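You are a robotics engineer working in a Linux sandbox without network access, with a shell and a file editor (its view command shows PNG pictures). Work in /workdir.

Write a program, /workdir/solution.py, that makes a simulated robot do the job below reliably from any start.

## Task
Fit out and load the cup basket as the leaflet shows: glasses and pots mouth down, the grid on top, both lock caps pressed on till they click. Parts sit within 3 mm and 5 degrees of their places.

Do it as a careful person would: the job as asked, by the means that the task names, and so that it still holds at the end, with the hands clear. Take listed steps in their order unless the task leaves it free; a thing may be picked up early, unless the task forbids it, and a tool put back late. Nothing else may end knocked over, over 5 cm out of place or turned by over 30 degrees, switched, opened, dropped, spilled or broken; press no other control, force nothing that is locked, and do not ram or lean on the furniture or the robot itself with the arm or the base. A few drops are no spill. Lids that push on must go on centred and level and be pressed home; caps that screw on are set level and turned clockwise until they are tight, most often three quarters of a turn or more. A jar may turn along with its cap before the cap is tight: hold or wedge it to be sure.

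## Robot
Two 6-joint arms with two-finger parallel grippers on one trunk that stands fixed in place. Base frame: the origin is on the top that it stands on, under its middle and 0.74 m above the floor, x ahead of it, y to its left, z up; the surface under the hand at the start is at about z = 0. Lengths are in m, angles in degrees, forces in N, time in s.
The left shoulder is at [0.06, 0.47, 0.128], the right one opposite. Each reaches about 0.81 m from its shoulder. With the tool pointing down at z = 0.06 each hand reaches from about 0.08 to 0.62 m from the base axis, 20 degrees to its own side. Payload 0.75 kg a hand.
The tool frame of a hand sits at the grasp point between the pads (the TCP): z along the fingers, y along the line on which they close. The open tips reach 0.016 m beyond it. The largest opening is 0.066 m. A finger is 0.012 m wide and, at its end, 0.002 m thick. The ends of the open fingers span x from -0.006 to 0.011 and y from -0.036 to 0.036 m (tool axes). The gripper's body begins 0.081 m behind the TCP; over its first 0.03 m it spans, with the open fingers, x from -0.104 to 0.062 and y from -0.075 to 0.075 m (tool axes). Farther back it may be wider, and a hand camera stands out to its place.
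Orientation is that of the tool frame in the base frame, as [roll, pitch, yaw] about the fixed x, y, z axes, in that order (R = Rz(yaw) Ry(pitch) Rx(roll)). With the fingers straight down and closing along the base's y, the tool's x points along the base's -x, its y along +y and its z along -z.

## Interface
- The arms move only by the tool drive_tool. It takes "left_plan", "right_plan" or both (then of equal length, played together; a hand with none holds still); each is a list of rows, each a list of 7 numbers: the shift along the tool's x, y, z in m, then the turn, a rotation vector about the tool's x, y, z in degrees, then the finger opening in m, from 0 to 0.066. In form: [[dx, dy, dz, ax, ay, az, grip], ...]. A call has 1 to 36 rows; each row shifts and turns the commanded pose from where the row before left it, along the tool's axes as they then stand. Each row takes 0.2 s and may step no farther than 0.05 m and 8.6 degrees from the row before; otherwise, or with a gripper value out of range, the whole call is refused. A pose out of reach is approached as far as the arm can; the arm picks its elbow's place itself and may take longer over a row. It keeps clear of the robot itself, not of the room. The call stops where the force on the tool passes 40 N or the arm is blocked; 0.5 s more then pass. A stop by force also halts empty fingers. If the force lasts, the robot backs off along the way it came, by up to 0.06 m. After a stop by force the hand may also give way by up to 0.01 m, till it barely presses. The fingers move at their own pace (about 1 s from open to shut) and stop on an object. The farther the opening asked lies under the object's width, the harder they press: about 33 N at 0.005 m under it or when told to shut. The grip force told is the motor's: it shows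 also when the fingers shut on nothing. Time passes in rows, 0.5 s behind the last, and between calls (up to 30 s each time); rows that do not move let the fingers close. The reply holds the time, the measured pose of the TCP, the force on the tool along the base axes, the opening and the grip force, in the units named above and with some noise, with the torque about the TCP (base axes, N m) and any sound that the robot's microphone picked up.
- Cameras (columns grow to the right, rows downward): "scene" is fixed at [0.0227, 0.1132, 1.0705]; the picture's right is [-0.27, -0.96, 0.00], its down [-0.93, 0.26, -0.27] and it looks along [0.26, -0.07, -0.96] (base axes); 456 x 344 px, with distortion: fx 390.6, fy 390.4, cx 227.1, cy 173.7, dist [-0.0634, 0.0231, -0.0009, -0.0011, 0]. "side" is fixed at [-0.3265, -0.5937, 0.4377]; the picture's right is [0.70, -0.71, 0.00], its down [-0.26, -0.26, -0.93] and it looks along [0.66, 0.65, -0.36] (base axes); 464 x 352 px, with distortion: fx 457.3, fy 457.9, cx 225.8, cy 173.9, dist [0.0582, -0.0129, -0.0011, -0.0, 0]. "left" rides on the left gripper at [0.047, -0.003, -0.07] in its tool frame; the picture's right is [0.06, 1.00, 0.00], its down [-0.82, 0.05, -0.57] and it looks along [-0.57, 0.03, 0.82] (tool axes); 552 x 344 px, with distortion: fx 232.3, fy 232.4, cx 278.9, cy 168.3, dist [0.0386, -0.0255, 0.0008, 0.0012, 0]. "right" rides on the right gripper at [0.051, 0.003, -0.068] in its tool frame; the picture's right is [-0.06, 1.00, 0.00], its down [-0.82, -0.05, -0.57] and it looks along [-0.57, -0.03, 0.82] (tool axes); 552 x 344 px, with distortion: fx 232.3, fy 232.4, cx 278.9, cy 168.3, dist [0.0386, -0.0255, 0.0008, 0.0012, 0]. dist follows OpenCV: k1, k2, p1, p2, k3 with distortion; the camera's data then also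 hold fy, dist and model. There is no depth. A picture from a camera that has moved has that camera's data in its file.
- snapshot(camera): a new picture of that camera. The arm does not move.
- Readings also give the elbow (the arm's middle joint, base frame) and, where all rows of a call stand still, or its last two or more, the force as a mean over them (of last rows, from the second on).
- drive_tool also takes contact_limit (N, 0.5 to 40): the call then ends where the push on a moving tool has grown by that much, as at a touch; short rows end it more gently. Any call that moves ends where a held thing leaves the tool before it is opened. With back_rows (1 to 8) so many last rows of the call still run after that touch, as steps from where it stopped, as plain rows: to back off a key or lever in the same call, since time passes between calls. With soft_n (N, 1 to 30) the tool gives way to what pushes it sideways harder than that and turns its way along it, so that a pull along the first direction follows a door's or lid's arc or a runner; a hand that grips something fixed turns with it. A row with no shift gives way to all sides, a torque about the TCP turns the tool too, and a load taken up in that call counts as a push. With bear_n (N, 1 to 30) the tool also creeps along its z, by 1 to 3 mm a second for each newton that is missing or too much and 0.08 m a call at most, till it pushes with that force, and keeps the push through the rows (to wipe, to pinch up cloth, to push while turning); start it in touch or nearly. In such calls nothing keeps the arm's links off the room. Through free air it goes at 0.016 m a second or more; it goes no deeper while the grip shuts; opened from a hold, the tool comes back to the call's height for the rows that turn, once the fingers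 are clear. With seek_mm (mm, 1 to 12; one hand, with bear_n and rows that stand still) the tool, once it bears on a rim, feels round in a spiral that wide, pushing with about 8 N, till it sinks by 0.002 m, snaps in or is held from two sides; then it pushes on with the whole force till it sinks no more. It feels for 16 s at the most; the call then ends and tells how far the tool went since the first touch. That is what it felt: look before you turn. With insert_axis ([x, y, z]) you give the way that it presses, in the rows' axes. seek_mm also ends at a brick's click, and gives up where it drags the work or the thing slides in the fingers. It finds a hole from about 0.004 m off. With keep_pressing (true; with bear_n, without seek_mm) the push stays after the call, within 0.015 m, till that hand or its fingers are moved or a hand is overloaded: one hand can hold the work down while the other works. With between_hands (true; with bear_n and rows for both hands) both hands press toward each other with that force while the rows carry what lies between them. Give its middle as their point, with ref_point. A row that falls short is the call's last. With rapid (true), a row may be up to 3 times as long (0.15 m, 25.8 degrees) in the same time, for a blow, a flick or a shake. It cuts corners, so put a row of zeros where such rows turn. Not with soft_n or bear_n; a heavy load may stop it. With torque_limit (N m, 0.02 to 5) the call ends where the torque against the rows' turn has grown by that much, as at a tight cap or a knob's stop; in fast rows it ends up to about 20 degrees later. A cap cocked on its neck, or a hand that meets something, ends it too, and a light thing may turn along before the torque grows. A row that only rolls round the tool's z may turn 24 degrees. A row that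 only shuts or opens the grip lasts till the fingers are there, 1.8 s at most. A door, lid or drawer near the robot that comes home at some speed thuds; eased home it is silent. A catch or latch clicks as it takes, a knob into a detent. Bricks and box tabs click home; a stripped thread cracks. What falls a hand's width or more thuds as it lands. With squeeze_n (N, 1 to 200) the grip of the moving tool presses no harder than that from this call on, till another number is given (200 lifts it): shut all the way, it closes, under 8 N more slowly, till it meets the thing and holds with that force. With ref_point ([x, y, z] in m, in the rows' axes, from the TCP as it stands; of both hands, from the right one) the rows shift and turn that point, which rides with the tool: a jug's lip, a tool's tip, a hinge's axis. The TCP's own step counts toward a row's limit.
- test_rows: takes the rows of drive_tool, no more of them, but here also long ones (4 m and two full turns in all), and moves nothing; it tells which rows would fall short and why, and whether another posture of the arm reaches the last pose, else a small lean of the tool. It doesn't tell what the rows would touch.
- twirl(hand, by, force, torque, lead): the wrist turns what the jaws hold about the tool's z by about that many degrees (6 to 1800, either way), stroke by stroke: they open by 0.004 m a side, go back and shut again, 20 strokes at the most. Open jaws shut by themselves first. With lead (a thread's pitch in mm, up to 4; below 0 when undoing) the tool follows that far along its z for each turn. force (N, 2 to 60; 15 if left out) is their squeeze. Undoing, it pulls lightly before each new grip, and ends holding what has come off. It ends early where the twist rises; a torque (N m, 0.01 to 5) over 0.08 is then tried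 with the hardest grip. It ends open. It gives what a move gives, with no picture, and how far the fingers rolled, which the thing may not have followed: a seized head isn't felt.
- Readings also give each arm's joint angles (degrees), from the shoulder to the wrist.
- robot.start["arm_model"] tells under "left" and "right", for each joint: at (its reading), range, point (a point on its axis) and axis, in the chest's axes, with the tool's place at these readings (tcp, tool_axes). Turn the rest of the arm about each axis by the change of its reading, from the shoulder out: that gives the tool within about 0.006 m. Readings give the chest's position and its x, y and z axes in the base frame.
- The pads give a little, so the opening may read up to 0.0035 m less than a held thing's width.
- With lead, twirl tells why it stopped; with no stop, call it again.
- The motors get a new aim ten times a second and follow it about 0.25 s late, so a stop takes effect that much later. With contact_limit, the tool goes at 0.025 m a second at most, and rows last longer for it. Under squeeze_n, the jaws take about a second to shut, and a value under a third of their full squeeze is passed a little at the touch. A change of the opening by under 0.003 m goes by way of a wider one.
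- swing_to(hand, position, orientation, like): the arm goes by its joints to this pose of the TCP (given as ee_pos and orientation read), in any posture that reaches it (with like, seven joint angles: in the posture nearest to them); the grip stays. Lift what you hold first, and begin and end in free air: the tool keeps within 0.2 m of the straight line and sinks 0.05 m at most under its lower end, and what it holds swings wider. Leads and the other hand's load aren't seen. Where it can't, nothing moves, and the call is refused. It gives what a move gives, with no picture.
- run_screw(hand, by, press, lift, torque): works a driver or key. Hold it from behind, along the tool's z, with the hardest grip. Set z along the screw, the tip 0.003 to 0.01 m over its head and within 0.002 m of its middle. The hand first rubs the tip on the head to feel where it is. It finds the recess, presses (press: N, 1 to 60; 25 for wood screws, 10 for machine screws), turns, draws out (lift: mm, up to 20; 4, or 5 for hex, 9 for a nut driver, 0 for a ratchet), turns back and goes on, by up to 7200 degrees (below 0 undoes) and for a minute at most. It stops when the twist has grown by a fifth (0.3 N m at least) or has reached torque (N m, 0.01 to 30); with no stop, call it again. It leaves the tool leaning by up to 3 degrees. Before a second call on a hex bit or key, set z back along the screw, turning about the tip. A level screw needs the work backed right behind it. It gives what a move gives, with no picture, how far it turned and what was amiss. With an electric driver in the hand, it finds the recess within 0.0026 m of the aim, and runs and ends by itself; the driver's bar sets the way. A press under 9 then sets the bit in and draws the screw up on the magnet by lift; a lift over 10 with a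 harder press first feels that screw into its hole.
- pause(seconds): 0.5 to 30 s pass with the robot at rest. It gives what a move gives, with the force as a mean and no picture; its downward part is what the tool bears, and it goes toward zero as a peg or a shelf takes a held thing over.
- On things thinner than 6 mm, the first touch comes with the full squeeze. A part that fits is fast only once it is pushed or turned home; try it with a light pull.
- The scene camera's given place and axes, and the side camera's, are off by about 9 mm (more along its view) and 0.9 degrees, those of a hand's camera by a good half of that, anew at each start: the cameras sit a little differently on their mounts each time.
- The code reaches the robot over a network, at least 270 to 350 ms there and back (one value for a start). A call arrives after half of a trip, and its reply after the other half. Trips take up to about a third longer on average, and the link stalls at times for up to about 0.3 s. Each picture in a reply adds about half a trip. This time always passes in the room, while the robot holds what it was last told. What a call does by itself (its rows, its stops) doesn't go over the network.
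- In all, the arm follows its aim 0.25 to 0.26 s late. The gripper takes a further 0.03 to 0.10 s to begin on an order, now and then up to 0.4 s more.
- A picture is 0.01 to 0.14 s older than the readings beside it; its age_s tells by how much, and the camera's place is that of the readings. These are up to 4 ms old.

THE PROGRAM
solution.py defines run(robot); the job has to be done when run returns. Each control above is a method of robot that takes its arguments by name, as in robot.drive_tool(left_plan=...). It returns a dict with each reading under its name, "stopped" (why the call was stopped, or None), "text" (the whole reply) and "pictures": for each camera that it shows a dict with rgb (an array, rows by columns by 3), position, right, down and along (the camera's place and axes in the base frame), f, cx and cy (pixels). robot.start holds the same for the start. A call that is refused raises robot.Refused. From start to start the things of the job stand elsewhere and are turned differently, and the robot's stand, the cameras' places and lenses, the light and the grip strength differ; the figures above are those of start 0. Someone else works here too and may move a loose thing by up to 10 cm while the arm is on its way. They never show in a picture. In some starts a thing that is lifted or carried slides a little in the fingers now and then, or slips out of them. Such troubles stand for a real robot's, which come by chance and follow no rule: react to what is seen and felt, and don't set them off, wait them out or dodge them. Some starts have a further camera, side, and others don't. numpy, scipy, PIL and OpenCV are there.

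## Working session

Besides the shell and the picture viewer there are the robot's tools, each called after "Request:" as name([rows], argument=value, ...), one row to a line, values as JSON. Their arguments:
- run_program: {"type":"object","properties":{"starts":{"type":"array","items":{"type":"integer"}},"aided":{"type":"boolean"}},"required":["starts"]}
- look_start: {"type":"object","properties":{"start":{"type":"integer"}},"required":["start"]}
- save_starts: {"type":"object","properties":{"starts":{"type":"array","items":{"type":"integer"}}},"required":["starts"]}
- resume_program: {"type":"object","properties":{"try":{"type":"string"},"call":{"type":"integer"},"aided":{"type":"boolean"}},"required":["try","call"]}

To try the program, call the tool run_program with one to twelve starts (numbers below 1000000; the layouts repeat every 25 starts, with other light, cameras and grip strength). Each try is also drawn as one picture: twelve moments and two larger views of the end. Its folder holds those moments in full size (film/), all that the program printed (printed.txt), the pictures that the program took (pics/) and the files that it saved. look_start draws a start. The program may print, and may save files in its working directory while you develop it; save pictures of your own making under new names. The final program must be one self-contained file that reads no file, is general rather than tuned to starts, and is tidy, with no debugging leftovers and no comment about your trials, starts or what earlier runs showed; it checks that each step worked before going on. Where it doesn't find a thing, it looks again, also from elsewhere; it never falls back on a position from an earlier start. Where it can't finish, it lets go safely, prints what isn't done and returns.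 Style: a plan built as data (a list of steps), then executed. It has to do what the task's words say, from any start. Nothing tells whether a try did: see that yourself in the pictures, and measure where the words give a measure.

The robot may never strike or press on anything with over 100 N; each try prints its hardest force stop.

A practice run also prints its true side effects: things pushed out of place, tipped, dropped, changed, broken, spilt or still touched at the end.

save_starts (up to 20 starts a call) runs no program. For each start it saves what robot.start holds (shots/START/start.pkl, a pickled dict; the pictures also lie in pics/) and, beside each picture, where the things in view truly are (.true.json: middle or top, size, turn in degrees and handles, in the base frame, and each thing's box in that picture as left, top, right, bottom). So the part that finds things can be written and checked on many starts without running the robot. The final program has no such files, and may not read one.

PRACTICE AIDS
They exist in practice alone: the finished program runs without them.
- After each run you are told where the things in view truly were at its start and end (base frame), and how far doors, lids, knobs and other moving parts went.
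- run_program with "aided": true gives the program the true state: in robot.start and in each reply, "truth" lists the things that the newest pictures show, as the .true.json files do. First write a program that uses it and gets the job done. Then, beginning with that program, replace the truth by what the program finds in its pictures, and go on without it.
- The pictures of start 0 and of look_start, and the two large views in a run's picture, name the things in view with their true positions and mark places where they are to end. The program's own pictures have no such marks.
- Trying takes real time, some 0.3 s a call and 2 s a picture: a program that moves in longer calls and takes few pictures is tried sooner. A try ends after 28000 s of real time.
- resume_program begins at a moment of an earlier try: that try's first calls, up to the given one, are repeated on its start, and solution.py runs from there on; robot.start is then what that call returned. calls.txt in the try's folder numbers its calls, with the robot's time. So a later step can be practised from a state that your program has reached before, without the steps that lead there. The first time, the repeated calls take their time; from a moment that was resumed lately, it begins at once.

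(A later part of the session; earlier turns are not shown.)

```bash
cd /workdir && cat src/c_vision.py src/d_arm.py
```

```text
# ---------------------------------------------------------------- vision

# A shape is brighter than its surroundings in its channel; in 'grey' it may be darker too.
CHANNELS = {
    'grey': lambda r, g, b: (r + g + b) / 3,
    'dark': lambda r, g, b: -(r + g + b) / 3,
    'pale': lambda r, g, b: np.minimum(r + g, g + b) / 2 - abs(r - b) / 4,
    'paper': lambda r, g, b: 2 * r + 2 * g - 3.5 * b,
    'blue': lambda r, g, b: np.maximum(b - r, 0),
    'yellow': lambda r, g, b: np.maximum(np.minimum(r, g) - b, 0),
    'green': lambda r, g, b: np.maximum(2 * g - r - b - abs(r - b) / 2, -10),
    'red': lambda r, g, b: np.maximum(np.minimum(r - g, r - 2 * g + b), 0),
}
FINGER_HULLS = ([(8.7, 0, 15.8), (-1.6, 0, 15.8), (8.7, 2.2, 15.8), (18.6, 24.5, -35), (-28, 7.5, -58), (18, 6, -58)],
                [(18, 5, -35), (18.6, 25, -35), (27, 23, -47), (29, 22, -53), (26, 22, -60), (19, 22, -62),
                 (27, 6, -47), (-28, 7.5, -60)])


def sample(image, pixels):
    flat = pixels.reshape(len(pixels), -1, 2).astype(np.float32)
    values = cv2.remap(image, flat, None, cv2.INTER_LINEAR, borderMode=cv2.BORDER_REPLICATE)
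    return values.reshape(pixels.shape[:-1] + image.shape[2:])


def hidden(eye, points, things):
    """Which points lie behind one of the things, seen from the eye."""
    result = np.zeros(len(points), bool)
    for thing in things:
        local = inv(thing.frame)
        starts = carry(local, points).T
        rays = carry(local, eye)[:, None] - starts + 1e-9
        skin = 1 / norm(rays, axis=0)
        for low, high in thing.shape.boxes:
            a, b = (low[:, None] - starts) / rays, (high[:, None] - starts) / rays
            result |= np.minimum(np.maximum(a, b).min(0), 1) > np.maximum(np.minimum(a, b).max(0), skin)
    return result


class Shot:
    """A picture with the pose of its camera."""

    def __init__(self, picture, frame=None):
        self.picture = picture
        self.frame = self.told_frame(picture) if frame is None else frame
        rgb = picture['rgb'].astype(np.float32)
        few = rgb[::4, ::4].reshape(-1, 3) + 1
        brightness = few.mean(1)
        plain = (brightness > np.percentile(brightness, 30)) & (few.max(1) < 250) & (np.ptp(few, axis=1) < 0.3 * brightness)
        cast = np.median(few[plain] / brightness[plain, None], axis=0) if plain.any() else np.ones(3, np.float32)
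        self.rgb = rgb / cast
        self.blocked = np.ones(rgb.shape[:2], np.uint8)
        self.blocked[4:-4, 4:-4] = 0
        self.covers = []
        self.channels, self.fields = {}, {}

    @staticmethod
    def told_frame(picture):
        axes = np.array([picture['right'], picture['down'], picture['along']], float).T
        return pose(Rotation.from_matrix(axes).as_matrix(), 1000 * np.array(picture['position']))

    @property
    def eye(self):
        return self.frame[:3, 3]

    def block_fingers(self, tool, opening):
        mask = np.zeros_like(self.blocked)
        for hull, side in itertools.product(FINGER_HULLS, (1, -1)):
            corners = (np.array(hull) + Y * opening / 2) * (1, side, 1)
            points = np.vstack([corners + share * (corner - corners) for corner in corners for share in (0, 0.25, 0.5)])
            pixels = np.clip(self.project(carry(tool, points)), -2000, 2000).astype(np.int32)
            cv2.fillConvexPoly(mask, cv2.convexHull(pixels), 1)
        self.blocked |= cv2.dilate(mask, np.ones((7, 7), np.uint8))

    def project(self, points):
        local = (points - self.eye) @ self.frame[:3, :3]
        depth = np.maximum(local[..., 2], 1)
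        x, y = local[..., 0] / depth, local[..., 1] / depth
        lens = self.picture
        k1, k2, p1, p2 = lens.get('dist', (0, 0, 0, 0))[:4]
        r2 = np.minimum(x * x + y * y, 2.6)
        gain = 1 + k1 * r2 + k2 * r2 * r2 + 2 * p1 * np.clip(y, -2, 2) + 2 * p2 * np.clip(x, -2, 2)
        return np.stack([lens['f'] * (x * gain + p2 * r2) + lens['cx'],
                         lens.get('fy', lens['f']) * (y * gain + p1 * r2) + lens['cy']], -1)

    def shows(self, pixels):
        height, width = self.blocked.shape
        rows = np.clip(pixels[..., 1], 0, height - 1).astype(int)
        return self.blocked[rows, np.clip(pixels[..., 0], 0, width - 1).astype(int)] == 0

    def channel(self, colour):
        if colour not in self.channels:
            self.channels[colour] = cv2.GaussianBlur(CHANNELS[colour](*cv2.split(self.rgb)), (0, 0), 0.6)
        return self.channels[colour]

    def field(self, colour, blur):
        if (colour, blur) not in self.fields:
            self.fields[colour, blur] = edge_field(self.channel(colour), colour, blur, self.blocked == 0)
        return self.fields[colour, blur]

    def trace(self, shape, frame, covers=()):
        """The shape's visible edge points (its own frame), their pixels and outward normals."""
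        rows = shape.edges(carry(inv(frame), self.eye))
        rows = rows[self.shows(self.project(carry(frame, rows[:, :3])))]
        covers = [*covers, *self.covers] + ([Thing(shape, frame)] if isinstance(shape, Perforated) else [])
        rows = rows[~hidden(self.eye, carry(frame, rows[:, :3]), covers)]
        pixels, ahead, outside = (self.project(carry(frame, rows[:, :3] + 0.1 * step))
                                  for step in (0, rows[:, 3:6], rows[:, 6:]))
        return rows[:, :3], pixels, outward_normals(ahead - pixels, outside - pixels)

    def edge_offsets(self, colour, pixels, normals, span):
        """How far along each normal the likeliest edge lies (pixels); nan where there is none."""
        steps = np.arange(-span - 1, span + 1.01, 0.5)
        probes = pixels[:, None] + steps[:, None] * normals[:, None]
        sideways = (normals[:, ::-1] * (1, -1))[:, None]
        profile = sum(sample(self.channel(colour), probes + k * sideways) for k in (-1, 0, 1)) / 3
        fall = profile[:, :-2] - profile[:, 2:]
        if colour == 'grey':
            fall = abs(fall)
        before, here, after, steps = fall[:, :-2], fall[:, 1:-1], fall[:, 2:], steps[2:-2]
        merit = np.where((here >= before) & (here > after) & (here > 2.5), here, 0) ** 0.5
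        best = (np.arange(len(pixels)), (merit * np.exp(-0.5 * (steps / span) ** 2)).argmax(1))
        bend = np.minimum(before[best] - 2 * here[best] + after[best], -1e-6)
        return np.where(merit[best] > 0, steps[best[1]] + 0.25 * (before[best] - after[best]) / bend, np.nan)


def outward_normals(tangents, outward):
    normals = tangents[:, 1::-1] * (1, -1)
    normals /= norm(normals, axis=1)[:, None] + 1e-12
    return normals * np.sign((normals * outward[:, :2]).sum(1))[:, None]


def edge_field(image, colour, blur, mask):
    """Per pixel, the way out of the bright side as a vector whose length saturates with contrast."""
    smooth = cv2.GaussianBlur(image, (0, 0), blur)
    slope = -(cv2.Sobel(smooth, -1, 1, 0) + 1j * cv2.Sobel(smooth, -1, 0, 1)) / 8
    ways = unsigned(slope / (abs(slope) + 2.5 / blur), colour) * mask
    return np.dstack([ways.real, ways.imag]).astype(np.float32)


def unsigned(ways, colour):
    """Directions with their angle doubled where either side of an edge may be the bright one."""
    return ways * ways / (abs(ways) + 1e-9) if colour == 'grey' else ways


def sweep(shot, shape, guess, span, swivels=(0,), count=1, grain=1.0):
    """Slide and swivel the outline about the guess; the best (score, pose) pairs, best first."""
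    rows = shape.outline
    level = np.median(carry(guess, rows[:, :3])[:, 2])
    centre = np.r_[guess[:2, 3], level]
    cell = grain * max(norm(shot.eye - centre) / shot.picture['f'], shape.radius / 100)

    def flattened(points):
        return (shot.eye + (points - shot.eye) * ((level - shot.eye[2]) / (points[:, 2:] - shot.eye[2])))[:, :2]

    stencils = []
    for degrees in swivels:
        points, ahead, outside = (flattened(carry(swivelled(guess, degrees), rows[:, :3] + 0.1 * step))
                                  for step in (0, rows[:, 3:6], rows[:, 6:]))
        ways = unsigned(outward_normals(ahead - points, outside - points) @ (1, 1j), shape.colour)
        stencils.append((np.round((points - centre[:2]) / cell).astype(int), ways))
    margin, slide = max(abs(cells).max() for cells, _ in stencils), int(span / cell) + 1
    ticks = np.arange(-margin - slide, margin + slide + 1) * cell
    pixels = shot.project(np.stack(np.broadcast_arrays(ticks, ticks[:, None], 0), -1) + centre)
    field = edge_field(sample(shot.channel(shape.colour), pixels), shape.colour, 1.0, shot.shows(pixels))
    scores = np.full((2 * slide + 1,) * 2, -1, np.float32)
    angles = np.zeros_like(scores)
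    for degrees, (cells, ways) in zip(swivels, stencils):
        stencil = np.zeros((2 * margin + 1, 2 * margin + 1, 2), np.float32)
        np.add.at(stencil, (cells[:, 1] + margin, cells[:, 0] + margin), np.c_[ways.real, ways.imag] / len(ways))
        score = cv2.matchTemplate(field, stencil, cv2.TM_CCORR)
        angles[score > scores] = degrees
        scores = np.maximum(score, scores)
    peaks = []
    for _ in range(count):
        row, column = np.unravel_index(scores.argmax(), scores.shape)
        frame = shift((column - slide) * cell, (row - slide) * cell) @ swivelled(guess, angles[row, column])
        peaks.append((float(scores[row, column]), frame))
        covered = (carry(frame, shape.cloud)[:, :2] - centre[:2]) / cell + slide
        hull = cv2.convexHull(np.vstack([covered, (column, row)]).astype(np.int32))
        cv2.fillConvexPoly(scores, hull, -1)
        cv2.polylines(scores, [hull], True, -1, int(16 / cell) + 1)
    return peaks


def agreement(shots, shape, frames, covers, blur):
    """How well the edge points of poses near the first one agree with the pictures, summed up, and how many show."""
    frames = np.array(frames)
    scores, count = np.zeros(len(frames)), 0
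    for shot in shots:
        points, _, normals = shot.trace(shape, frames[0], covers)
        if len(points):
            stride = 1 + len(points) // 300 * 2
            points, ways = points[::stride], unsigned(normals[::stride] @ (1, 1j), shape.colour)
            pixels = shot.project(points @ frames[:, :3, :3].transpose(0, 2, 1) + frames[:, None, :3, 3])
            values = sample(shot.field(shape.colour, blur), pixels)
            scores += values[..., 0] @ ways.real + values[..., 1] @ ways.imag
            count += len(points)
    return scores, count


def best_of(shots, shape, frames, covers=(), lead=0.0):
    """Of poses near the first one, the one that agrees best with the pictures; the first has a lead."""
    scores, _ = agreement(shots, shape, frames, covers, 1.5)
    scores[0] += lead
    return frames[scores.argmax()]


def presence(shots, thing, covers=()):
    """How clearly the pictures show the thing, up to 1."""
    scores, count = agreement(shots, thing.shape, [thing.frame], covers, 1.0)
    return scores[0] / max(count, 20)


def adjust(sightings, slack, spans):
    """Find the values with which shapes lie best on the edges in pictures.

    A sighting is a shot, a shape, its pose as a function of the values, and what may cover it.
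    `slack` is how far each value may be from zero. Returns the values and, for each sighting,
    how many of its edge points were found and how many should show.
    """
    def misses(values):
        return [((shot.project(carry(pose_at(values), points)) - targets) * normals).sum(1)
                for (shot, _, pose_at, _), (points, targets, normals) in zip(sightings, matches)]

    values, stiffness = np.zeros(len(slack)), np.diag(1 / np.square(slack))
    for span in spans:
        matches, visible = [], []
        for shot, shape, pose_at, covers in sightings:
            points, pixels, normals = shot.trace(shape, pose_at(values), covers)
            offsets = shot.edge_offsets(shape.colour, pixels, normals, span) if len(points) else np.zeros(0)
            found = ~np.isnan(offsets)
            matches.append((points[found], (pixels + offsets[:, None] * normals)[found], normals[found]))
            visible.append(len(points))
        errors = np.concatenate(misses(values))
        slopes = np.stack([np.concatenate(misses(values + step)) - errors for step in 0.01 * np.eye(len(slack))], 1) / 0.01
        for _ in range(4):
            weighted = slopes.T / (1 + (3 * errors / span) ** 2) / 0.6 ** 2
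            step = -np.linalg.solve(weighted @ slopes + stiffness, weighted @ errors + stiffness @ values)
            values, errors = values + step, errors + slopes @ step
    return values, np.array([(abs(errors) < 0.8).sum() for errors in misses(values)]), np.array(visible)


def twisted(frame, twist, pivot=(0, 0, 0)):
    """The pose moved by a twist about a pivot, both given in its own frame."""
    return frame @ shift(*pivot) @ from_twist(twist) @ shift(*np.negative(pivot))


def fit(shots, shape, guess, slack, covers=(), spans=(3, 2, 1.5), pivot=(0, 0, 0)):
    """Refine a pose that may be off by the twist `slack`."""
    twist, found, visible = adjust([(shot, shape, lambda twist: twisted(guess, twist, pivot), covers) for shot in shots],
                                   slack, spans)
    return Thing(shape, twisted(guess, twist, pivot), found.sum() / max(visible.sum(), 0.2 * len(shape.outline)), found.sum())


def slid(frame, slides):
    """Copies of the pose, slid along its own axes."""
    frames = np.tile(frame, (len(slides), 1, 1))
    frames[:, :3, 3] = carry(frame, slides)
    return frames


def around_zero(low, high, step):
    return np.r_[0:high + step / 2:step, -step:low - step / 2:-step]


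def nudged(frame, along, across, step):
    """The pose, followed by copies that are slid along its x and y."""
    return slid(frame, lattice(around_zero(-along, along, step), around_zero(-across, across, step), (0,)))


def track_mesh(shot, shape, guess, covers):
    """Fit a perforated thing close to the guess; its rim tells the true fit from one that is a mesh off."""
    frame = best_of([shot], shape, nudged(guess, 6, 6, 1), covers)
    frame = fit([shot], shape, frame, (2, 2, 3, 10, 10, 10), covers, spans=(4, 3, 2)).frame
    meshes = [frame @ shift(*slide) for slide in lattice((0, -1, 1), (0, -1, 1)) * shape.pitch]
    frame = best_of([shot], shape.rim, meshes, covers, lead=4)
    return fit([shot], shape, frame, (1, 1, 1, 5, 5, 5), covers, spans=(2, 1.5))


# ---------------------------------------------------------------- arms

DOWN = np.diag([-1.0, 1.0, -1.0])
TOOL_AXES = np.array([[0, 0, 1], [0, 1, 0], [-1, 0, 0]], float)
PAD = np.array([3.0, 0.0, 10.0])
WIDE = 66.0
WRIST_REACH = 590.0
JOINT_LOW = np.radians([-170, 12, 0, -100, 12, -165])
JOINT_HIGH = np.radians([170, 175, 155, 100, 121, 165])


def leaning(degrees):
    """A tool pointing down, its fingers swung forward along x by that much."""
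    return spin(-Y * np.radians(degrees)) @ DOWN


class Arm:
    """One arm. Its joints read a little off and trail their command; both are made up for here."""

    def __init__(self, robot, name, pair):
        self.robot, self.name, self.pair = robot, name, pair
        start = robot.start
        model = start['arm_model'][name]
        shoulder, elbow, wrist, tcp = 1000 * np.array([model['point'][i] for i in (1, 3, 5)] + [model['tcp']])
        self.links = norm([elbow - shoulder, wrist - elbow, tcp - wrist], axis=1)
        self.shoulder = shoulder + 1000 * np.array(start['chest position'])
        self.side = np.sign(self.shoulder[1])
        self.offsets = np.zeros(6)
        self.trim = np.zeros(6)
        self.drift = shift()
        self.load = None
        self.opening = WIDE
        self.note(start)
        self.aim, self.aim_known = self.tool, False
        self.mount = self.told_mount = inv(self.tool) @ Shot.told_frame(start['pictures'][name])

    def note(self, reply):
        rotation = Rotation.from_euler('xyz', reply[f'{self.name}_orientation'], degrees=True).as_matrix()
        self.joints = self.inverse(self.drift @ pose(rotation, 1000 * np.array(reply[f'{self.name}_ee_pos'])))
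        self.width = 1000 * reply[f'{self.name}_grip_width']
        self.force = np.array(reply[f'{self.name}_force'])

    def displace(self, offset):
        """Take the whole arm to stand that far from where it was thought to."""
        self.shoulder, self.drift, self.aim = self.shoulder + offset, shift(*offset) @ self.drift, shift(*offset) @ self.aim

    def holds(self, shape):
        return max(shape.grip.width - 7, 1) < self.width < shape.grip.width + 4

    @property
    def tool(self):
        return self.forward(self.joints + self.offsets)

    def bulk(self, tool):
        """The hand and its load as things, with the tool at the given pose."""
        if self.load is None:
            return [Thing(hand_shape(round(self.opening)), tool)]
        return [Thing(hand_shape(round(self.load.shape.grip.width)), tool), Thing(self.load.shape, tool @ self.load.frame)]

    def forward(self, joints):
        waist, lift, bend, roll, pitch, twirl = joints
        upper = spin(Z * waist) @ spin(-Y * lift)
        fore = upper @ spin(Y * bend)
        hand = fore @ spin(X * roll) @ spin(Y * pitch) @ spin(X * twirl)
        return pose(hand @ TOOL_AXES, self.shoulder + self.links @ [upper[:, 0], fore[:, 0], hand[:, 0]])

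    def wrist(self, tool):
        """The wrist's place, from the shoulder."""
        return tool[:3, 3] - self.links[2] * tool[:3, 2] - self.shoulder

    def inverse(self, tool):
        upper, fore, _ = self.links
        wrist = self.wrist(tool)
        bend = np.arccos(np.clip((wrist @ wrist - upper ** 2 - fore ** 2) / (2 * upper * fore), -1, 1))
        lift = np.arctan2(wrist[2], norm(wrist[:2])) + np.arctan2(fore * np.sin(bend), upper + fore * np.cos(bend))
        waist = np.arctan2(wrist[1], wrist[0])
        rest = (spin(Z * waist) @ spin(Y * (bend - lift))).T @ tool[:3, :3] @ TOOL_AXES.T
        return np.array([waist, lift, bend, np.arctan2(rest[1, 0], -rest[2, 0]),
                         np.arccos(np.clip(rest[0, 0], -1, 1)), np.arctan2(rest[0, 1], rest[0, 2])])

    def reaches(self, tool, spare=0.0):
        wrist = self.wrist(tool)
        if norm(wrist) > WRIST_REACH - spare or norm(wrist[:2]) < 120:
            return False
        joints = self.inverse(tool) - self.offsets
        return bool(np.all((JOINT_LOW < joints) & (joints < JOINT_HIGH)))

    def drawn_in(self, tool):
        """The pose, brought toward the shoulder as far as is needed to reach it."""
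        wrist = self.wrist(tool)
        allowed = np.sqrt((WRIST_REACH + 5) ** 2 - wrist[2] ** 2)
        return shift(*wrist[:2] * min(0, allowed / norm(wrist[:2]) - 1)) @ tool

    def lag(self, joints, ways):
        """How far each joint trails its command when it moves the given way (-1 to 1)."""
        reach = norm(self.wrist(self.forward(joints))[:2]) / 500
        sag = np.array([0, 1.35 * reach - 0.18, -0.55, 0, -0.05, 0])
        friction = np.array([0.1, 0.86 * reach - 0.05, 0.35, 0.1, 0.15, 0.1])
        return np.radians(sag + friction * ways) + self.trim

    def resync(self):
        """Give the robot a command that is known exactly."""
        aim = inv(self.drift) @ self.drawn_in(self.forward(self.joints + self.lag(self.joints, np.zeros(6))))
        angles = Rotation.from_matrix(aim[:3, :3]).as_euler('xyz', degrees=True).round(1)
        position = (aim[:3, 3] / 1000).round(4)
        try:
            reply = self.robot.swing_to(hand=self.name, position=position.tolist(), orientation=angles.tolist())
        except self.robot.Refused:
            return
        for arm in self.pair:
            arm.note(reply)
        self.aim = self.drift @ pose(Rotation.from_euler('xyz', angles, degrees=True).as_matrix(), 1000 * position)
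        self.aim_known = not reply['stopped']

    def drive(self, aims):
        """Send commanded poses, one per row; returns the replies' text."""
        heard, aims = '', list(aims)
        while aims:
            rows = []
            while aims and len(rows) < 36:
                twist = to_twist(inv(self.aim) @ aims[0])
                excess = max(norm(twist[:3]) / 45, norm(twist[3:]) / 140)
                if excess > 1:
                    twist /= np.ceil(excess)
                else:
                    aims.pop(0)
                metres, degrees = (twist[:3] / 1000).round(4), np.degrees(twist[3:] / 1000).round(2)
                self.aim = self.aim @ pose(spin(np.radians(degrees)), 1000 * metres)
                rows.append([*metres.tolist(), *degrees.tolist(), round(float(self.opening) / 1000, 4)])
            try:
                reply = self.robot.drive_tool(**{f'{self.name}_plan': rows})
                for arm in self.pair:
                    arm.note(reply)
                heard += reply['text']
                problem = reply['stopped'] or ('out of reach' in reply['text'] and 'a pose was out of reach')
            except self.robot.Refused as refusal:
                problem = str(refusal)
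            if problem:
                self.aim = self.forward(self.joints + self.lag(self.joints, np.zeros(6)))
                self.aim_known = False
                raise Trouble(f'the {self.name} arm stopped: {problem}')
        return heard

    def follow(self, tools):
        """Take the tool through poses, one per row, leading each joint by its lag."""
        path = [self.joints] + [self.inverse(self.drawn_in(tool)) - self.offsets for tool in tools]
        return self.drive([self.forward(joints + self.lag(joints, np.tanh((joints - path[max(i - 3, 0)]) / 0.0015)))
                           for i, joints in enumerate(path[1:])])

    def creep(self, *stations, pace=4.0):
        """Go straight to each of some poses close by, at so many mm a row."""
        tools = []
        for start, end in zip((self.tool, *stations), stations):
            twist = to_twist(inv(start) @ end)
            count = 1 + int(max(norm(twist[:3]), norm(twist[3:]) / 8) / pace)
            tools += [start @ from_twist(twist * (i + 1) / count) for i in range(count)]
        return self.follow(tools)

    def settle(self, tool, within, point=PAD, pace=4.0):
        """Creep to a pose till a point of the tool frame is within so many mm of where it should be."""
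        tool = self.drawn_in(tool)
        for count in range(8):
            self.creep(tool, pace=pace)
            miss = np.r_[carry(tool, point) - carry(self.tool, point), to_twist(tool @ inv(self.tool))[3:]]
            if norm(miss * (1, 1, 0.25, 0.02, 0.02, 0.06)) < within:
                return
            if count and norm(miss[:3]) > 7:
                raise Trouble(f'something is in the way of the {self.name} hand')
            self.trim = np.clip(self.trim + 0.35 * (self.inverse(tool) - self.offsets - self.joints), -0.012, 0.012)

    def grip(self, opening):
        self.opening = opening
        self.drive([self.aim] * 3)

    def snap(self):
        picture = self.robot.snapshot(camera=self.name)['pictures'][self.name]
        self.joints = self.inverse(self.drift @ Shot.told_frame(picture) @ inv(self.told_mount))
        shot = Shot(picture, self.tool @ self.mount)
        shot.block_fingers(self.tool, self.width)
        return shot

    def fit_mount(self, pictures):
        """Find how the camera truly sits on the hand, from the fingers in its pictures."""
        mount = self.told_mount
        shots = [Shot(picture, mount) for picture in pictures]
        fingers = finger_shape(self.width)
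        steps = np.r_[0:13:1.5, -12:0:1.5]
        frame = best_of(shots, fingers, [shift(*mount[:3, :3] @ step) for step in lattice(steps, steps, steps * 1.3)])
        found = fit(shots, fingers, frame, (3, 3, 3, 6, 6, 6), spans=(6, 4, 3, 2, 2), pivot=mount[:3, 3])
        if found.quality < 0.6:
            raise Trouble(f'the {self.name} fingers are not made out')
        self.mount = inv(found.frame) @ mount

    def fit_offsets(self, views, basket):
        """Find the joints' offsets from (joint readings, basket seen from the tool) pairs.

        Returns the basket's pose and the worst misfit.
        """
        def misfits(values):
            frame = inv(basket @ from_twist(np.r_[values[6:8], 0, 0, 0, values[8]]))
            return np.concatenate([
                to_twist(frame @ self.forward(joints + values[:6] / 1000) @ seen) * (1, 1, 1, 0.1, 0.1, 0.2)
                for joints, seen in views] + [0.3 * values / (6, 6, 6, 40, 40, 40, 200, 200, 200)])

        best = least_squares(misfits, np.zeros(9), method='lm', max_nfev=60)
        self.offsets = best.x[:6] / 1000
        return basket @ from_twist(np.r_[best.x[6:8], 0, 0, 0, best.x[8]]), abs(best.fun[:-9]).max()
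```

```bash
cd /workdir && cat src/e_planner.py src/f_bench.py
```

```text
# ---------------------------------------------------------------- planning

SAFE_HEIGHT = 112.0
RELEASE = 7.0
LOOK_BACK = shift(0, 25, -120)
LEANS = (0, 10, -10, 20, -20, 28, 35)

# A way to hold a part: the part's pose, turned to suit, and the tool's pose in the part's frame.
Hold = namedtuple('Hold', 'cost frame tool')


def cloud_of(things):
    return np.vstack([carry(thing.frame, thing.shape.cloud) for thing in things])


def lowest(things):
    return min(carry(thing.frame, thing.shape.corners)[:, 2].min() for thing in things)


def clearance(things, cloud):
    """How far the things keep from a cloud of points, up to 40 mm."""
    least = 40.0
    for thing in things:
        low, high = thing.shape.boxes.transpose(1, 0, 2)
        local = (cloud - thing.frame[:3, 3]) @ thing.frame[:3, :3]
        local = local[np.all((low.min(0) - 40 < local) & (local < high.max(0) + 40), axis=1), None]
        outside = np.maximum(low - local, local - high)
        least = (norm(np.maximum(outside, 0), axis=2) + np.minimum(outside.max(2), 0)).min(initial=least)
    return least


def joint_path(arm, stations):
    """Poses a row apart that lead through the stations, given as joint angles."""
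    tools = []
    for start, end in zip(stations, stations[1:]):
        marks = [arm.forward(joints) for joints in np.linspace(start, end, 5)]
        twists = np.array([to_twist(inv(a) @ b) for a, b in zip(marks, marks[1:])])
        rows = max(norm(twists[:, :3], axis=1).sum() / 28, norm(twists[:, 3:], axis=1).sum() / 100)
        shares = np.linspace(0, 1, int(np.ceil(rows - 0.001)) + 1)[1:]
        shares -= 0.06 * np.sin(2 * np.pi * shares)
        tools += [arm.forward(start + share * (end - start)) for share in shares]
    return tools


def route(arm, goal, cloud):
    """The freest way to the goal. Longer ways pass over everything that may stand on the table."""
    ends = [arm.tool, arm.drawn_in(goal)]
    margins = np.array([min(clearance(arm.bulk(tool), cloud), 22) - 2 for tool in ends])

    def station(tool, height, tuck):
        wrist = arm.wrist(tool)[:2]
        raised = arm.drawn_in(shift(z=max(0, height - lowest(arm.bulk(tool)))) @ tool)
        return arm.inverse(shift(*-wrist * np.clip(tuck, 0, max(norm(wrist) - 220, 0)) / norm(wrist)) @ raised)

    def freedom(tool):
        bulk, distances = arm.bulk(tool), np.array([apart(tool, end) for end in ends])
        if distances.min() > 45 and lowest(bulk) < SAFE_HEIGHT - 8:
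            return 0
        return (clearance(bulk, cloud) + 3) / max(min(20, *(margins + distances / 10)) + 3, 0.1)

    best = (0.35, None)
    for height, tuck in [(0, 0)] + list(itertools.product((SAFE_HEIGHT, 160, 220), (0, 40, 100, 180))):
        first, last = ([station(tool, height, min(tuck, 30)), station(tool, height, tuck)] for tool in ends)
        tools = joint_path(arm, [arm.inverse(ends[0]), *first, *last[::-1], arm.inverse(ends[1])])
        best = max(best, (min(map(freedom, tools), default=1), tools), key=lambda option: option[0])
        if best[0] >= 1:
            break
    if best[1] is None:
        raise Trouble(f'the {arm.name} arm has no free way')
    return best[1]


def viewpoint(arm, target, distance, dip, things, heading=None):
    """A free tool pose whose camera looks at the target from about that distance, dip and heading."""
    radial = bearing(target - arm.shoulder)
    cloud = cloud_of(things)
    tall = [thing for thing in things if thing.shape in (LEAFLET, MAST)]
    options = lattice(radial + arm.side * np.arange(-48, 85, 12), range(30, 91, 8),
                      distance * np.array([0.85, 1, 1.15, 1.3, 1.5]), (17, 25))
    off_heading = options[:, 0] - radial if heading is None else 2 * wrapped(options[:, 0] - heading, 180)
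    costs = (off_heading / 40) ** 2 + (((options[:, 1:] - (dip, distance, 17)) / (12, 45, 8)) ** 2).sum(1)
    for azimuth, slope, length, off_axis in options[np.argsort(costs + abs(options[:, 0] - radial) / 60)]:
        rotation = spin(Z * np.radians(azimuth)) @ leaning(90 - slope - off_axis)
        eye = target - length * rotation @ spin(-Y * np.radians(off_axis)) @ Z
        tool = pose(rotation, eye - rotation @ arm.mount[:3, 3])
        if (arm.reaches(tool) and lowest(arm.bulk(tool)) > SAFE_HEIGHT and clearance(arm.bulk(tool), cloud) > 38
                and not hidden(eye, target + lattice((-40, 40), (-40, 40), (0,)), tall).all()):
            return tool
    raise Trouble(f'the {arm.name} hand has no view of {target.round()}')


def grips_of(shape):
    """The (cost, tool pose in the shape's frame) pairs with which a shape can be held."""
    return [((lean / 14) ** 2 + 3 * rank, shift(*point) @ pose(leaning(lean)) @ shift(*-PAD))
            for rank, point in enumerate(shape.grip.points) for lean in LEANS]


def best_hold(arm, shape, frame, grip, cloud, taking, spare=0.0):
    """The best turn of a grip for taking a part from a pose or leaving it there; None if none will do."""
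    hand = hand_shape(round(shape.grip.opening if taking else shape.grip.width + RELEASE))
    holds = []
    for degrees in shape.turns:
        tool = frame @ turn(Z, degrees) @ grip
        raised = shift(z=shape.grip.entry + 4) @ tool
        if arm.reaches(raised, spare) and arm.reaches(tool):
            away = arm.drawn_in(tool @ LOOK_BACK if taking else shift(z=20) @ raised)
            gap = clearance([Thing(hand, tool)], cloud)
            if gap > 3 and clearance([Thing(hand, raised), Thing(hand, away)], cloud) > 8:
                joints = arm.inverse(raised)
                holds.append(Hold(60 / gap + joints[5] ** 2 / 3 + 0.6 / joints[2] ** 2, frame @ turn(Z, degrees), grip))
    return min(holds, key=lambda hold: hold.cost, default=None)


# ---------------------------------------------------------------- the work place

# Heading, dip and distance of the views of the basket on which an arm calibrates itself.
CALIBRATION_VIEWS = ((55, 54, 320), (20, 38, 280), (25, 62, 260), (55, 70, 240), (88, 62, 280), (88, 38, 300),
                     (50, 38, 250), (55, 46, 340))
SURVEY_SPOTS = [(x, y) for x in (430, 300, 170, 560, 60) for y in (-340, -150, 0, 150, 340)]
STANDING = (3, 3, 2, 7, 7, 20)


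def same_pose(first, second, millimetres):
    return apart(first, second) < millimetres and abs(bearing((inv(first) @ second)[:, 0])) < millimetres / 2


def overlaps(thing, others):
    return clearance(others, cloud_of([thing])) < (9 if thing.shape in DIVIDERS else 1)


def pot_kind(shot, frame):
    """A cream pot is evenly bright, a steel pot mirrors the light in patches, and neither is coloured."""
    points = np.vstack([ring(radius, CREAM_POT.height - 1, 16)[:, :3] for radius in (5, 10, 14)])
    pixels = shot.project(carry(frame, points))
    colours = sample(shot.rgb, pixels[shot.shows(pixels)])
    if np.ptp(colours.mean(0)) > 0.2 * colours.mean():
        return None
    dim, bright = np.percentile(colours.mean(1), (8, 92))
    return CREAM_POT if dim > 0.8 * bright else SAUCE_POT


class Bench:
    """What is known of the work place, and how the arms get about in it and look at it."""

    def __init__(self, robot):
        self.robot = robot
        self.arms = []
        self.arms += [Arm(robot, name, self.arms) for name in ('left', 'right')]
        self.fixed = [Thing(MAST, shift())] + [Thing(ARM_BASE, shift(*arm.shoulder[:2])) for arm in self.arms]
        self.basket = self.leaflet = None
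        self.scene_error = shift()
        self.rack = []
        self.loose = []
        self.fitted = {}

    def other(self, arm):
        return self.arms[arm is self.arms[0]]

    def contents(self, frame=None):
        """The parts in the basket, if it stood at that pose. A fitted grid belongs to the basket's own shape."""
        frame = self.basket.frame if frame is None else frame
        return [Thing(part.shape, frame @ part.frame) for part in self.fitted.values() if part.shape is not GRID]

    def standing(self):
        return self.fixed + self.rack + self.loose + ([self.leaflet, self.basket] + self.contents() if self.basket else [])

    def around(self, arm):
        """Everything but the arm's own hand and load."""
        other = self.other(arm)
        return self.standing() + other.bulk(other.tool)

    def go(self, arm, tool):
        if not arm.aim_known:
            arm.resync()
        tools = route(arm, tool, cloud_of(self.around(arm)))
        arm.trim *= 0.85 ** len(tools)
        arm.follow(tools)

    def rest(self, arm):
        tool = pose(DOWN, arm.shoulder + (220, -40 * arm.side, 100))
        if apart(tool, arm.tool) > 30:
            self.go(arm, tool)

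    def aim_camera(self, arm, target, distance, dip, heading=None):
        self.go(arm, viewpoint(arm, np.array(target, float), distance, dip, self.around(arm), heading))

    def overview(self):
        for arm in self.arms:
            self.rest(arm)
        shot = Shot(self.robot.snapshot(camera='scene')['pictures']['scene'])
        shot.frame = self.scene_error @ shot.frame
        return shot

    # ------------------------------------------------------------ the basket

    def basket_guesses(self, shot, covers, tips):
        """The basket's known pose, then the results of a search with the camera tipped by these mrad."""
        shape, told, known, options = self.basket.shape, shot.frame, levelled(self.basket.frame, TABLE), []
        yield known
        for about_x, about_y in lattice(tips, tips):
            shot.frame = pose(spin((about_x / 1000, about_y / 1000, 0)) @ told[:3, :3], told[:3, 3])
            score, frame = sweep(shot, shape, known, 140, range(-40, 41, 2))[0]
            options.append((score, told @ inv(shot.frame) @ frame))
        shot.frame = told
        slack = np.r_[6, 6, 3, 8, 8, 20] + max(tips) * np.r_[0.1, 0.1, 0.1, 0.5, 0.5, 0.2]
        for _, frame in sorted(options, key=lambda option: -option[0])[:4]:
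            yield fit([shot], shape.rim, frame, slack, covers, spans=(6, 4, 3, 2)).frame

    def sight_basket(self, shot, covers=(), tips=(0, -20, 20)):
        """The basket's pose in a picture that shows much of it, or None."""
        shape, best = self.basket.shape, (0, None)
        for guess in self.basket_guesses(shot, covers, tips):
            things = [*covers, *self.contents(guess)]
            basket = track_mesh(shot, shape, guess, things)
            rim = fit([shot], shape.rim, basket.frame, [0.01] * 6, things, spans=(1.5,))
            if min(rim.quality, basket.quality) > 0.55:
                best = max(best, (rim.quality * basket.support, basket.frame), key=lambda option: option[0])
            if min(rim.quality, basket.quality + 0.1) > 0.78:
                break
        return best[1]

    def find_basket(self):
        """Look for the basket with an empty hand, from more than one place if need be."""
        for dip, arm in itertools.product((62, 46, 75), [arm for arm in self.arms if arm.load is None]):
            self.rest(self.other(arm))
            self.aim_camera(arm, carry(self.basket.frame, 40 * Z), 330, dip)
            frame = self.sight_basket(arm.snap(), self.loose)
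            if frame is not None:
                self.basket.frame = levelled(frame, TABLE)
                return
        raise Trouble('the basket is not found')

    def look(self, arm, parts=()):
        """Pictures of the basket from this hand and, if it makes the basket out, from the other.

        From close by, one mesh looks like the next, so it is the other hand that tells where the basket is.
        """
        near, far = arm.snap(), self.other(arm).snap()
        near.covers, far.covers = self.loose, self.loose + arm.bulk(arm.tool)[:1]
        seen = self.sight_basket(far, parts)
        if seen is not None and not same_pose(seen, self.basket.frame, 10):
            raise Trouble('the basket has been moved')
        guesses = nudged(self.basket.frame if seen is None else seen, 4, 4, 1)
        self.basket.frame = best_of([near], self.basket.shape, guesses, [*parts, *self.contents()], lead=3)
        if seen is None:
            return [near]
        far.frame = self.basket.frame @ inv(seen) @ far.frame
        return [near, far]

    def measure(self, shots, shape, guesses, slack, pivot=(0, 0, 0)):
        """Measure a part, and the basket with it, in the pictures of a look; the likeliest guess comes first."""
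        near, basket, covers = shots[0], self.basket.frame, [self.basket] + self.contents()

        def basket_at(values):
            return twisted(basket, values[:6])

        def refined(frame):
            def part_at(values):
                return twisted(frame, values[6:], pivot)

            sightings = [(near, self.basket.shape, basket_at, covers[1:] + [Thing(shape, frame)]), (near, shape, part_at, covers)]
            sightings += [(far, shape.rim, lambda values: basket @ inv(basket_at(values)) @ part_at(values), covers)
                          for far in shots[1:]]
            values, found, visible = adjust(sightings, np.r_[1.5, 1.5, 1.5, 5, 5, 5, slack], (5, 4, 3, 2, 1.5))
            if len(shots) == 1 and found[0] < 0.5 * visible[0] - 10:
                raise Trouble('the basket is not made out')
            return Thing(shape, part_at(values), found[1:].sum() / max(visible[1:].sum(), 20)), basket_at(values)

        likely, searched = refined(guesses[0]), refined(best_of(shots, shape, guesses, covers))
        part, self.basket.frame = searched if searched[0].quality > likely[0].quality + 0.06 else likely
        for far in shots[1:]:
            far.frame = self.basket.frame @ inv(basket) @ far.frame
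        return part

    # ------------------------------------------------------------ calibration

    def calibrate(self):
        """Find the basket and the leaflet, and by them how the hands and their cameras truly sit."""
        scene = self.overview()
        for arm in self.arms:
            arm.fit_mount([self.robot.start['pictures'][arm.name], arm.snap().picture])
        leaflet = sweep(scene, LEAFLET, shift(510, 0, 0) @ turn(Y, LEAFLET_LEAN), 180)[0][1]
        frame = sweep(scene, BASKET, shift(340, 0, TABLE), 220, range(0, 180, 2))[0][1]
        self.leaflet = Thing(LEAFLET, leaflet)
        self.basket = Thing(BASKET, swivelled(frame, 180 * (frame[:2, 1].sum() < 0)))
        shots = []
        for arm in self.arms:
            shots += self.calibrate_arm(arm)
        self.align_arms()
        for arm, joints, shot in shots:
            shot.frame = arm.forward(joints + arm.offsets) @ arm.mount
        shots = [shot for _, _, shot in shots]
        slides = [shift(x, y) @ leaflet for x, y in np.vstack([(0, 0), lattice(range(-60, 61, 3), range(-60, 61, 3))])]
        self.leaflet.frame = best_of(shots, LEAFLET, slides, [self.basket])
        self.scene_error = self.leaflet.frame @ inv(leaflet) @ self.scene_error

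    def calibrate_arm(self, arm):
        views, shots = [], []
        for heading, dip, distance in CALIBRATION_VIEWS * 3:
            self.aim_camera(arm, carry(self.basket.frame, 20 * Z), distance, dip, -arm.side * heading)
            shot = arm.snap()
            frame = self.sight_basket(shot, tips=(0, -20, 20) if views else (0, -45, 45, -90, 90))
            if frame is None:
                continue
            shots.append((arm, arm.joints, shot))
            views.append((arm.joints, inv(arm.tool) @ frame))
            while True:
                self.basket.frame, misfit = arm.fit_offsets(views, levelled(frame, TABLE))
                if misfit < 1.5 or len(views) == 1:
                    break
                del views[0]
            if len(views) == len(CALIBRATION_VIEWS):
                return shots
        raise Trouble(f'the {arm.name} arm could not be calibrated')

    def align_arms(self):
        """Make the hands agree on where the basket is; mostly it is the waist joints that read off."""
        frames = [self.sight_basket(arm.snap()) for arm in self.arms]
        if any(frame is None for frame in frames):
            raise Trouble('the basket is not made out')
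        effects = [np.r_[np.cross(Z, frame[:3, 3] - arm.shoulder)[:2], 1000] for arm, frame in zip(self.arms, frames)]
        slopes = np.c_[effects[0], -effects[1]]
        difference = np.r_[(frames[1] - frames[0])[:2, 3], to_twist(inv(frames[0]) @ frames[1])[5]]
        angles = np.linalg.lstsq(slopes, difference, rcond=None)[0]
        rest = (difference - slopes @ angles) * (1, 1, 0)
        if norm(rest) > 25:
            raise Trouble('the hands disagree on the basket')
        for arm, angle in zip(self.arms, angles):
            arm.offsets[0] += angle
            arm.displace(arm.side * rest / 2)
        self.basket.frame = shift(*effects[0][:2] * angles[0] + rest[:2] / 2) @ swivelled(frames[0], np.degrees(angles[0]))

    # ------------------------------------------------------------ loose parts

    def missing(self):
        known = self.loose + list(self.fitted.values()) + [arm.load for arm in self.arms if arm.load]
        return [shape for shape, count in STOCK.items() if sum(thing.shape is shape for thing in known) < count]

    def in_the_open(self, shot, shape, frame):
        """Whether a part could stand there, and the picture would show nearly all of it."""
        points = carry(frame, shape.outline[::3, :3])
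        shown = shot.shows(shot.project(points)) & ~hidden(shot.eye, points, self.fixed + [self.leaflet])
        in_basket = np.all(abs((inv(self.basket.frame) @ frame)[:2, 3]) < (110, 104))
        grids = [thing for thing in self.loose if thing.shape is GRID and shape is LONG_DIVIDER]
        return (shown.mean() > (0.6 if shape is GRID else 0.85) and not in_basket and abs(frame[1, 3]) < 520
                and clearance(grids, carry(frame, [(0, 0, 0)])) > 10)

    def detect(self, shot, spot, span, shapes):
        """Enter the parts of these shapes that stand around the spot; returns them."""
        found = []
        for shape in dict.fromkeys(SAUCE_POT if shape is CREAM_POT else shape for shape in shapes):
            is_round = isinstance(shape, Round)
            guess = shift(*spot[:2], RACK_TOP if shape in DIVIDERS else TABLE)
            for score, frame in sweep(shot, shape, guess, span, (0,) if is_round else range(0, 180, 2), 4 * STOCK[shape]):
                if score < (0.5 if is_round else 0.4) or not self.in_the_open(shot, shape, frame):
                    continue
                kind = pot_kind(shot, frame) if shape is SAUCE_POT else shape
                if kind is None:
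                    continue
                if not is_round:
                    frame = best_of([shot], kind, nudged(frame, 12, 6, 1.2))
                thing = fit([shot], kind, frame, STANDING, [self.basket])
                if thing.quality > (0.5 if is_round else 0.65) and not overlaps(thing, found):
                    found.append(thing)
        self.loose = found + [thing for thing in self.loose if not overlaps(thing, found)]
        slots = [Thing(RACK, thing.frame) for thing in found if thing.shape in DIVIDERS]
        self.rack = slots + [old for old in self.rack if all(apart(old.frame, slot.frame) > 15 for slot in slots)]
        return found

    def inspect(self, spot, shapes):
        """Look down on a spot of the table with the nearer hand."""
        arm = self.arms[int(spot[1] < 0)]
        if arm.load:
            arm = self.other(arm)
        if norm(self.other(arm).tool[:2, 3] - spot[:2]) < 330:
            self.rest(self.other(arm))
        try:
            self.aim_camera(arm, (*spot[:2], 30), 330, 80)
        except Trouble:
            return
        self.detect(arm.snap(), spot, 200, shapes)

    def survey(self):
        """Look for the parts that are not accounted for: first where the overview hints at one, then all over."""
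        scene = self.overview()
        rounds = [shape for shape in STOCK if isinstance(shape, Round)]
        for shape in sorted(self.missing(), key=lambda shape: shape is LONG_DIVIDER):
            swivels = (0,) if shape in rounds else range(0, 180, 4)
            for _, frame in sweep(scene, shape, shift(330, 0, TABLE), 480, swivels, 3 * STOCK[shape]):
                if (shape in self.missing() and self.in_the_open(scene, shape, frame)
                        and all(apart(frame, thing.frame) > 25 for thing in self.loose)):
                    self.inspect(frame[:2, 3], (DIVIDERS if shape in DIVIDERS else (shape,) * (shape is GRID)) + tuple(rounds))
        for thing in [thing for thing in self.loose if thing.shape in DIVIDERS]:
            if set(DIVIDERS) & set(self.missing()):
                self.inspect(thing.frame[:2, 3], DIVIDERS)
        for spot in SURVEY_SPOTS:
            if self.missing():
                self.inspect(spot, self.missing())
```

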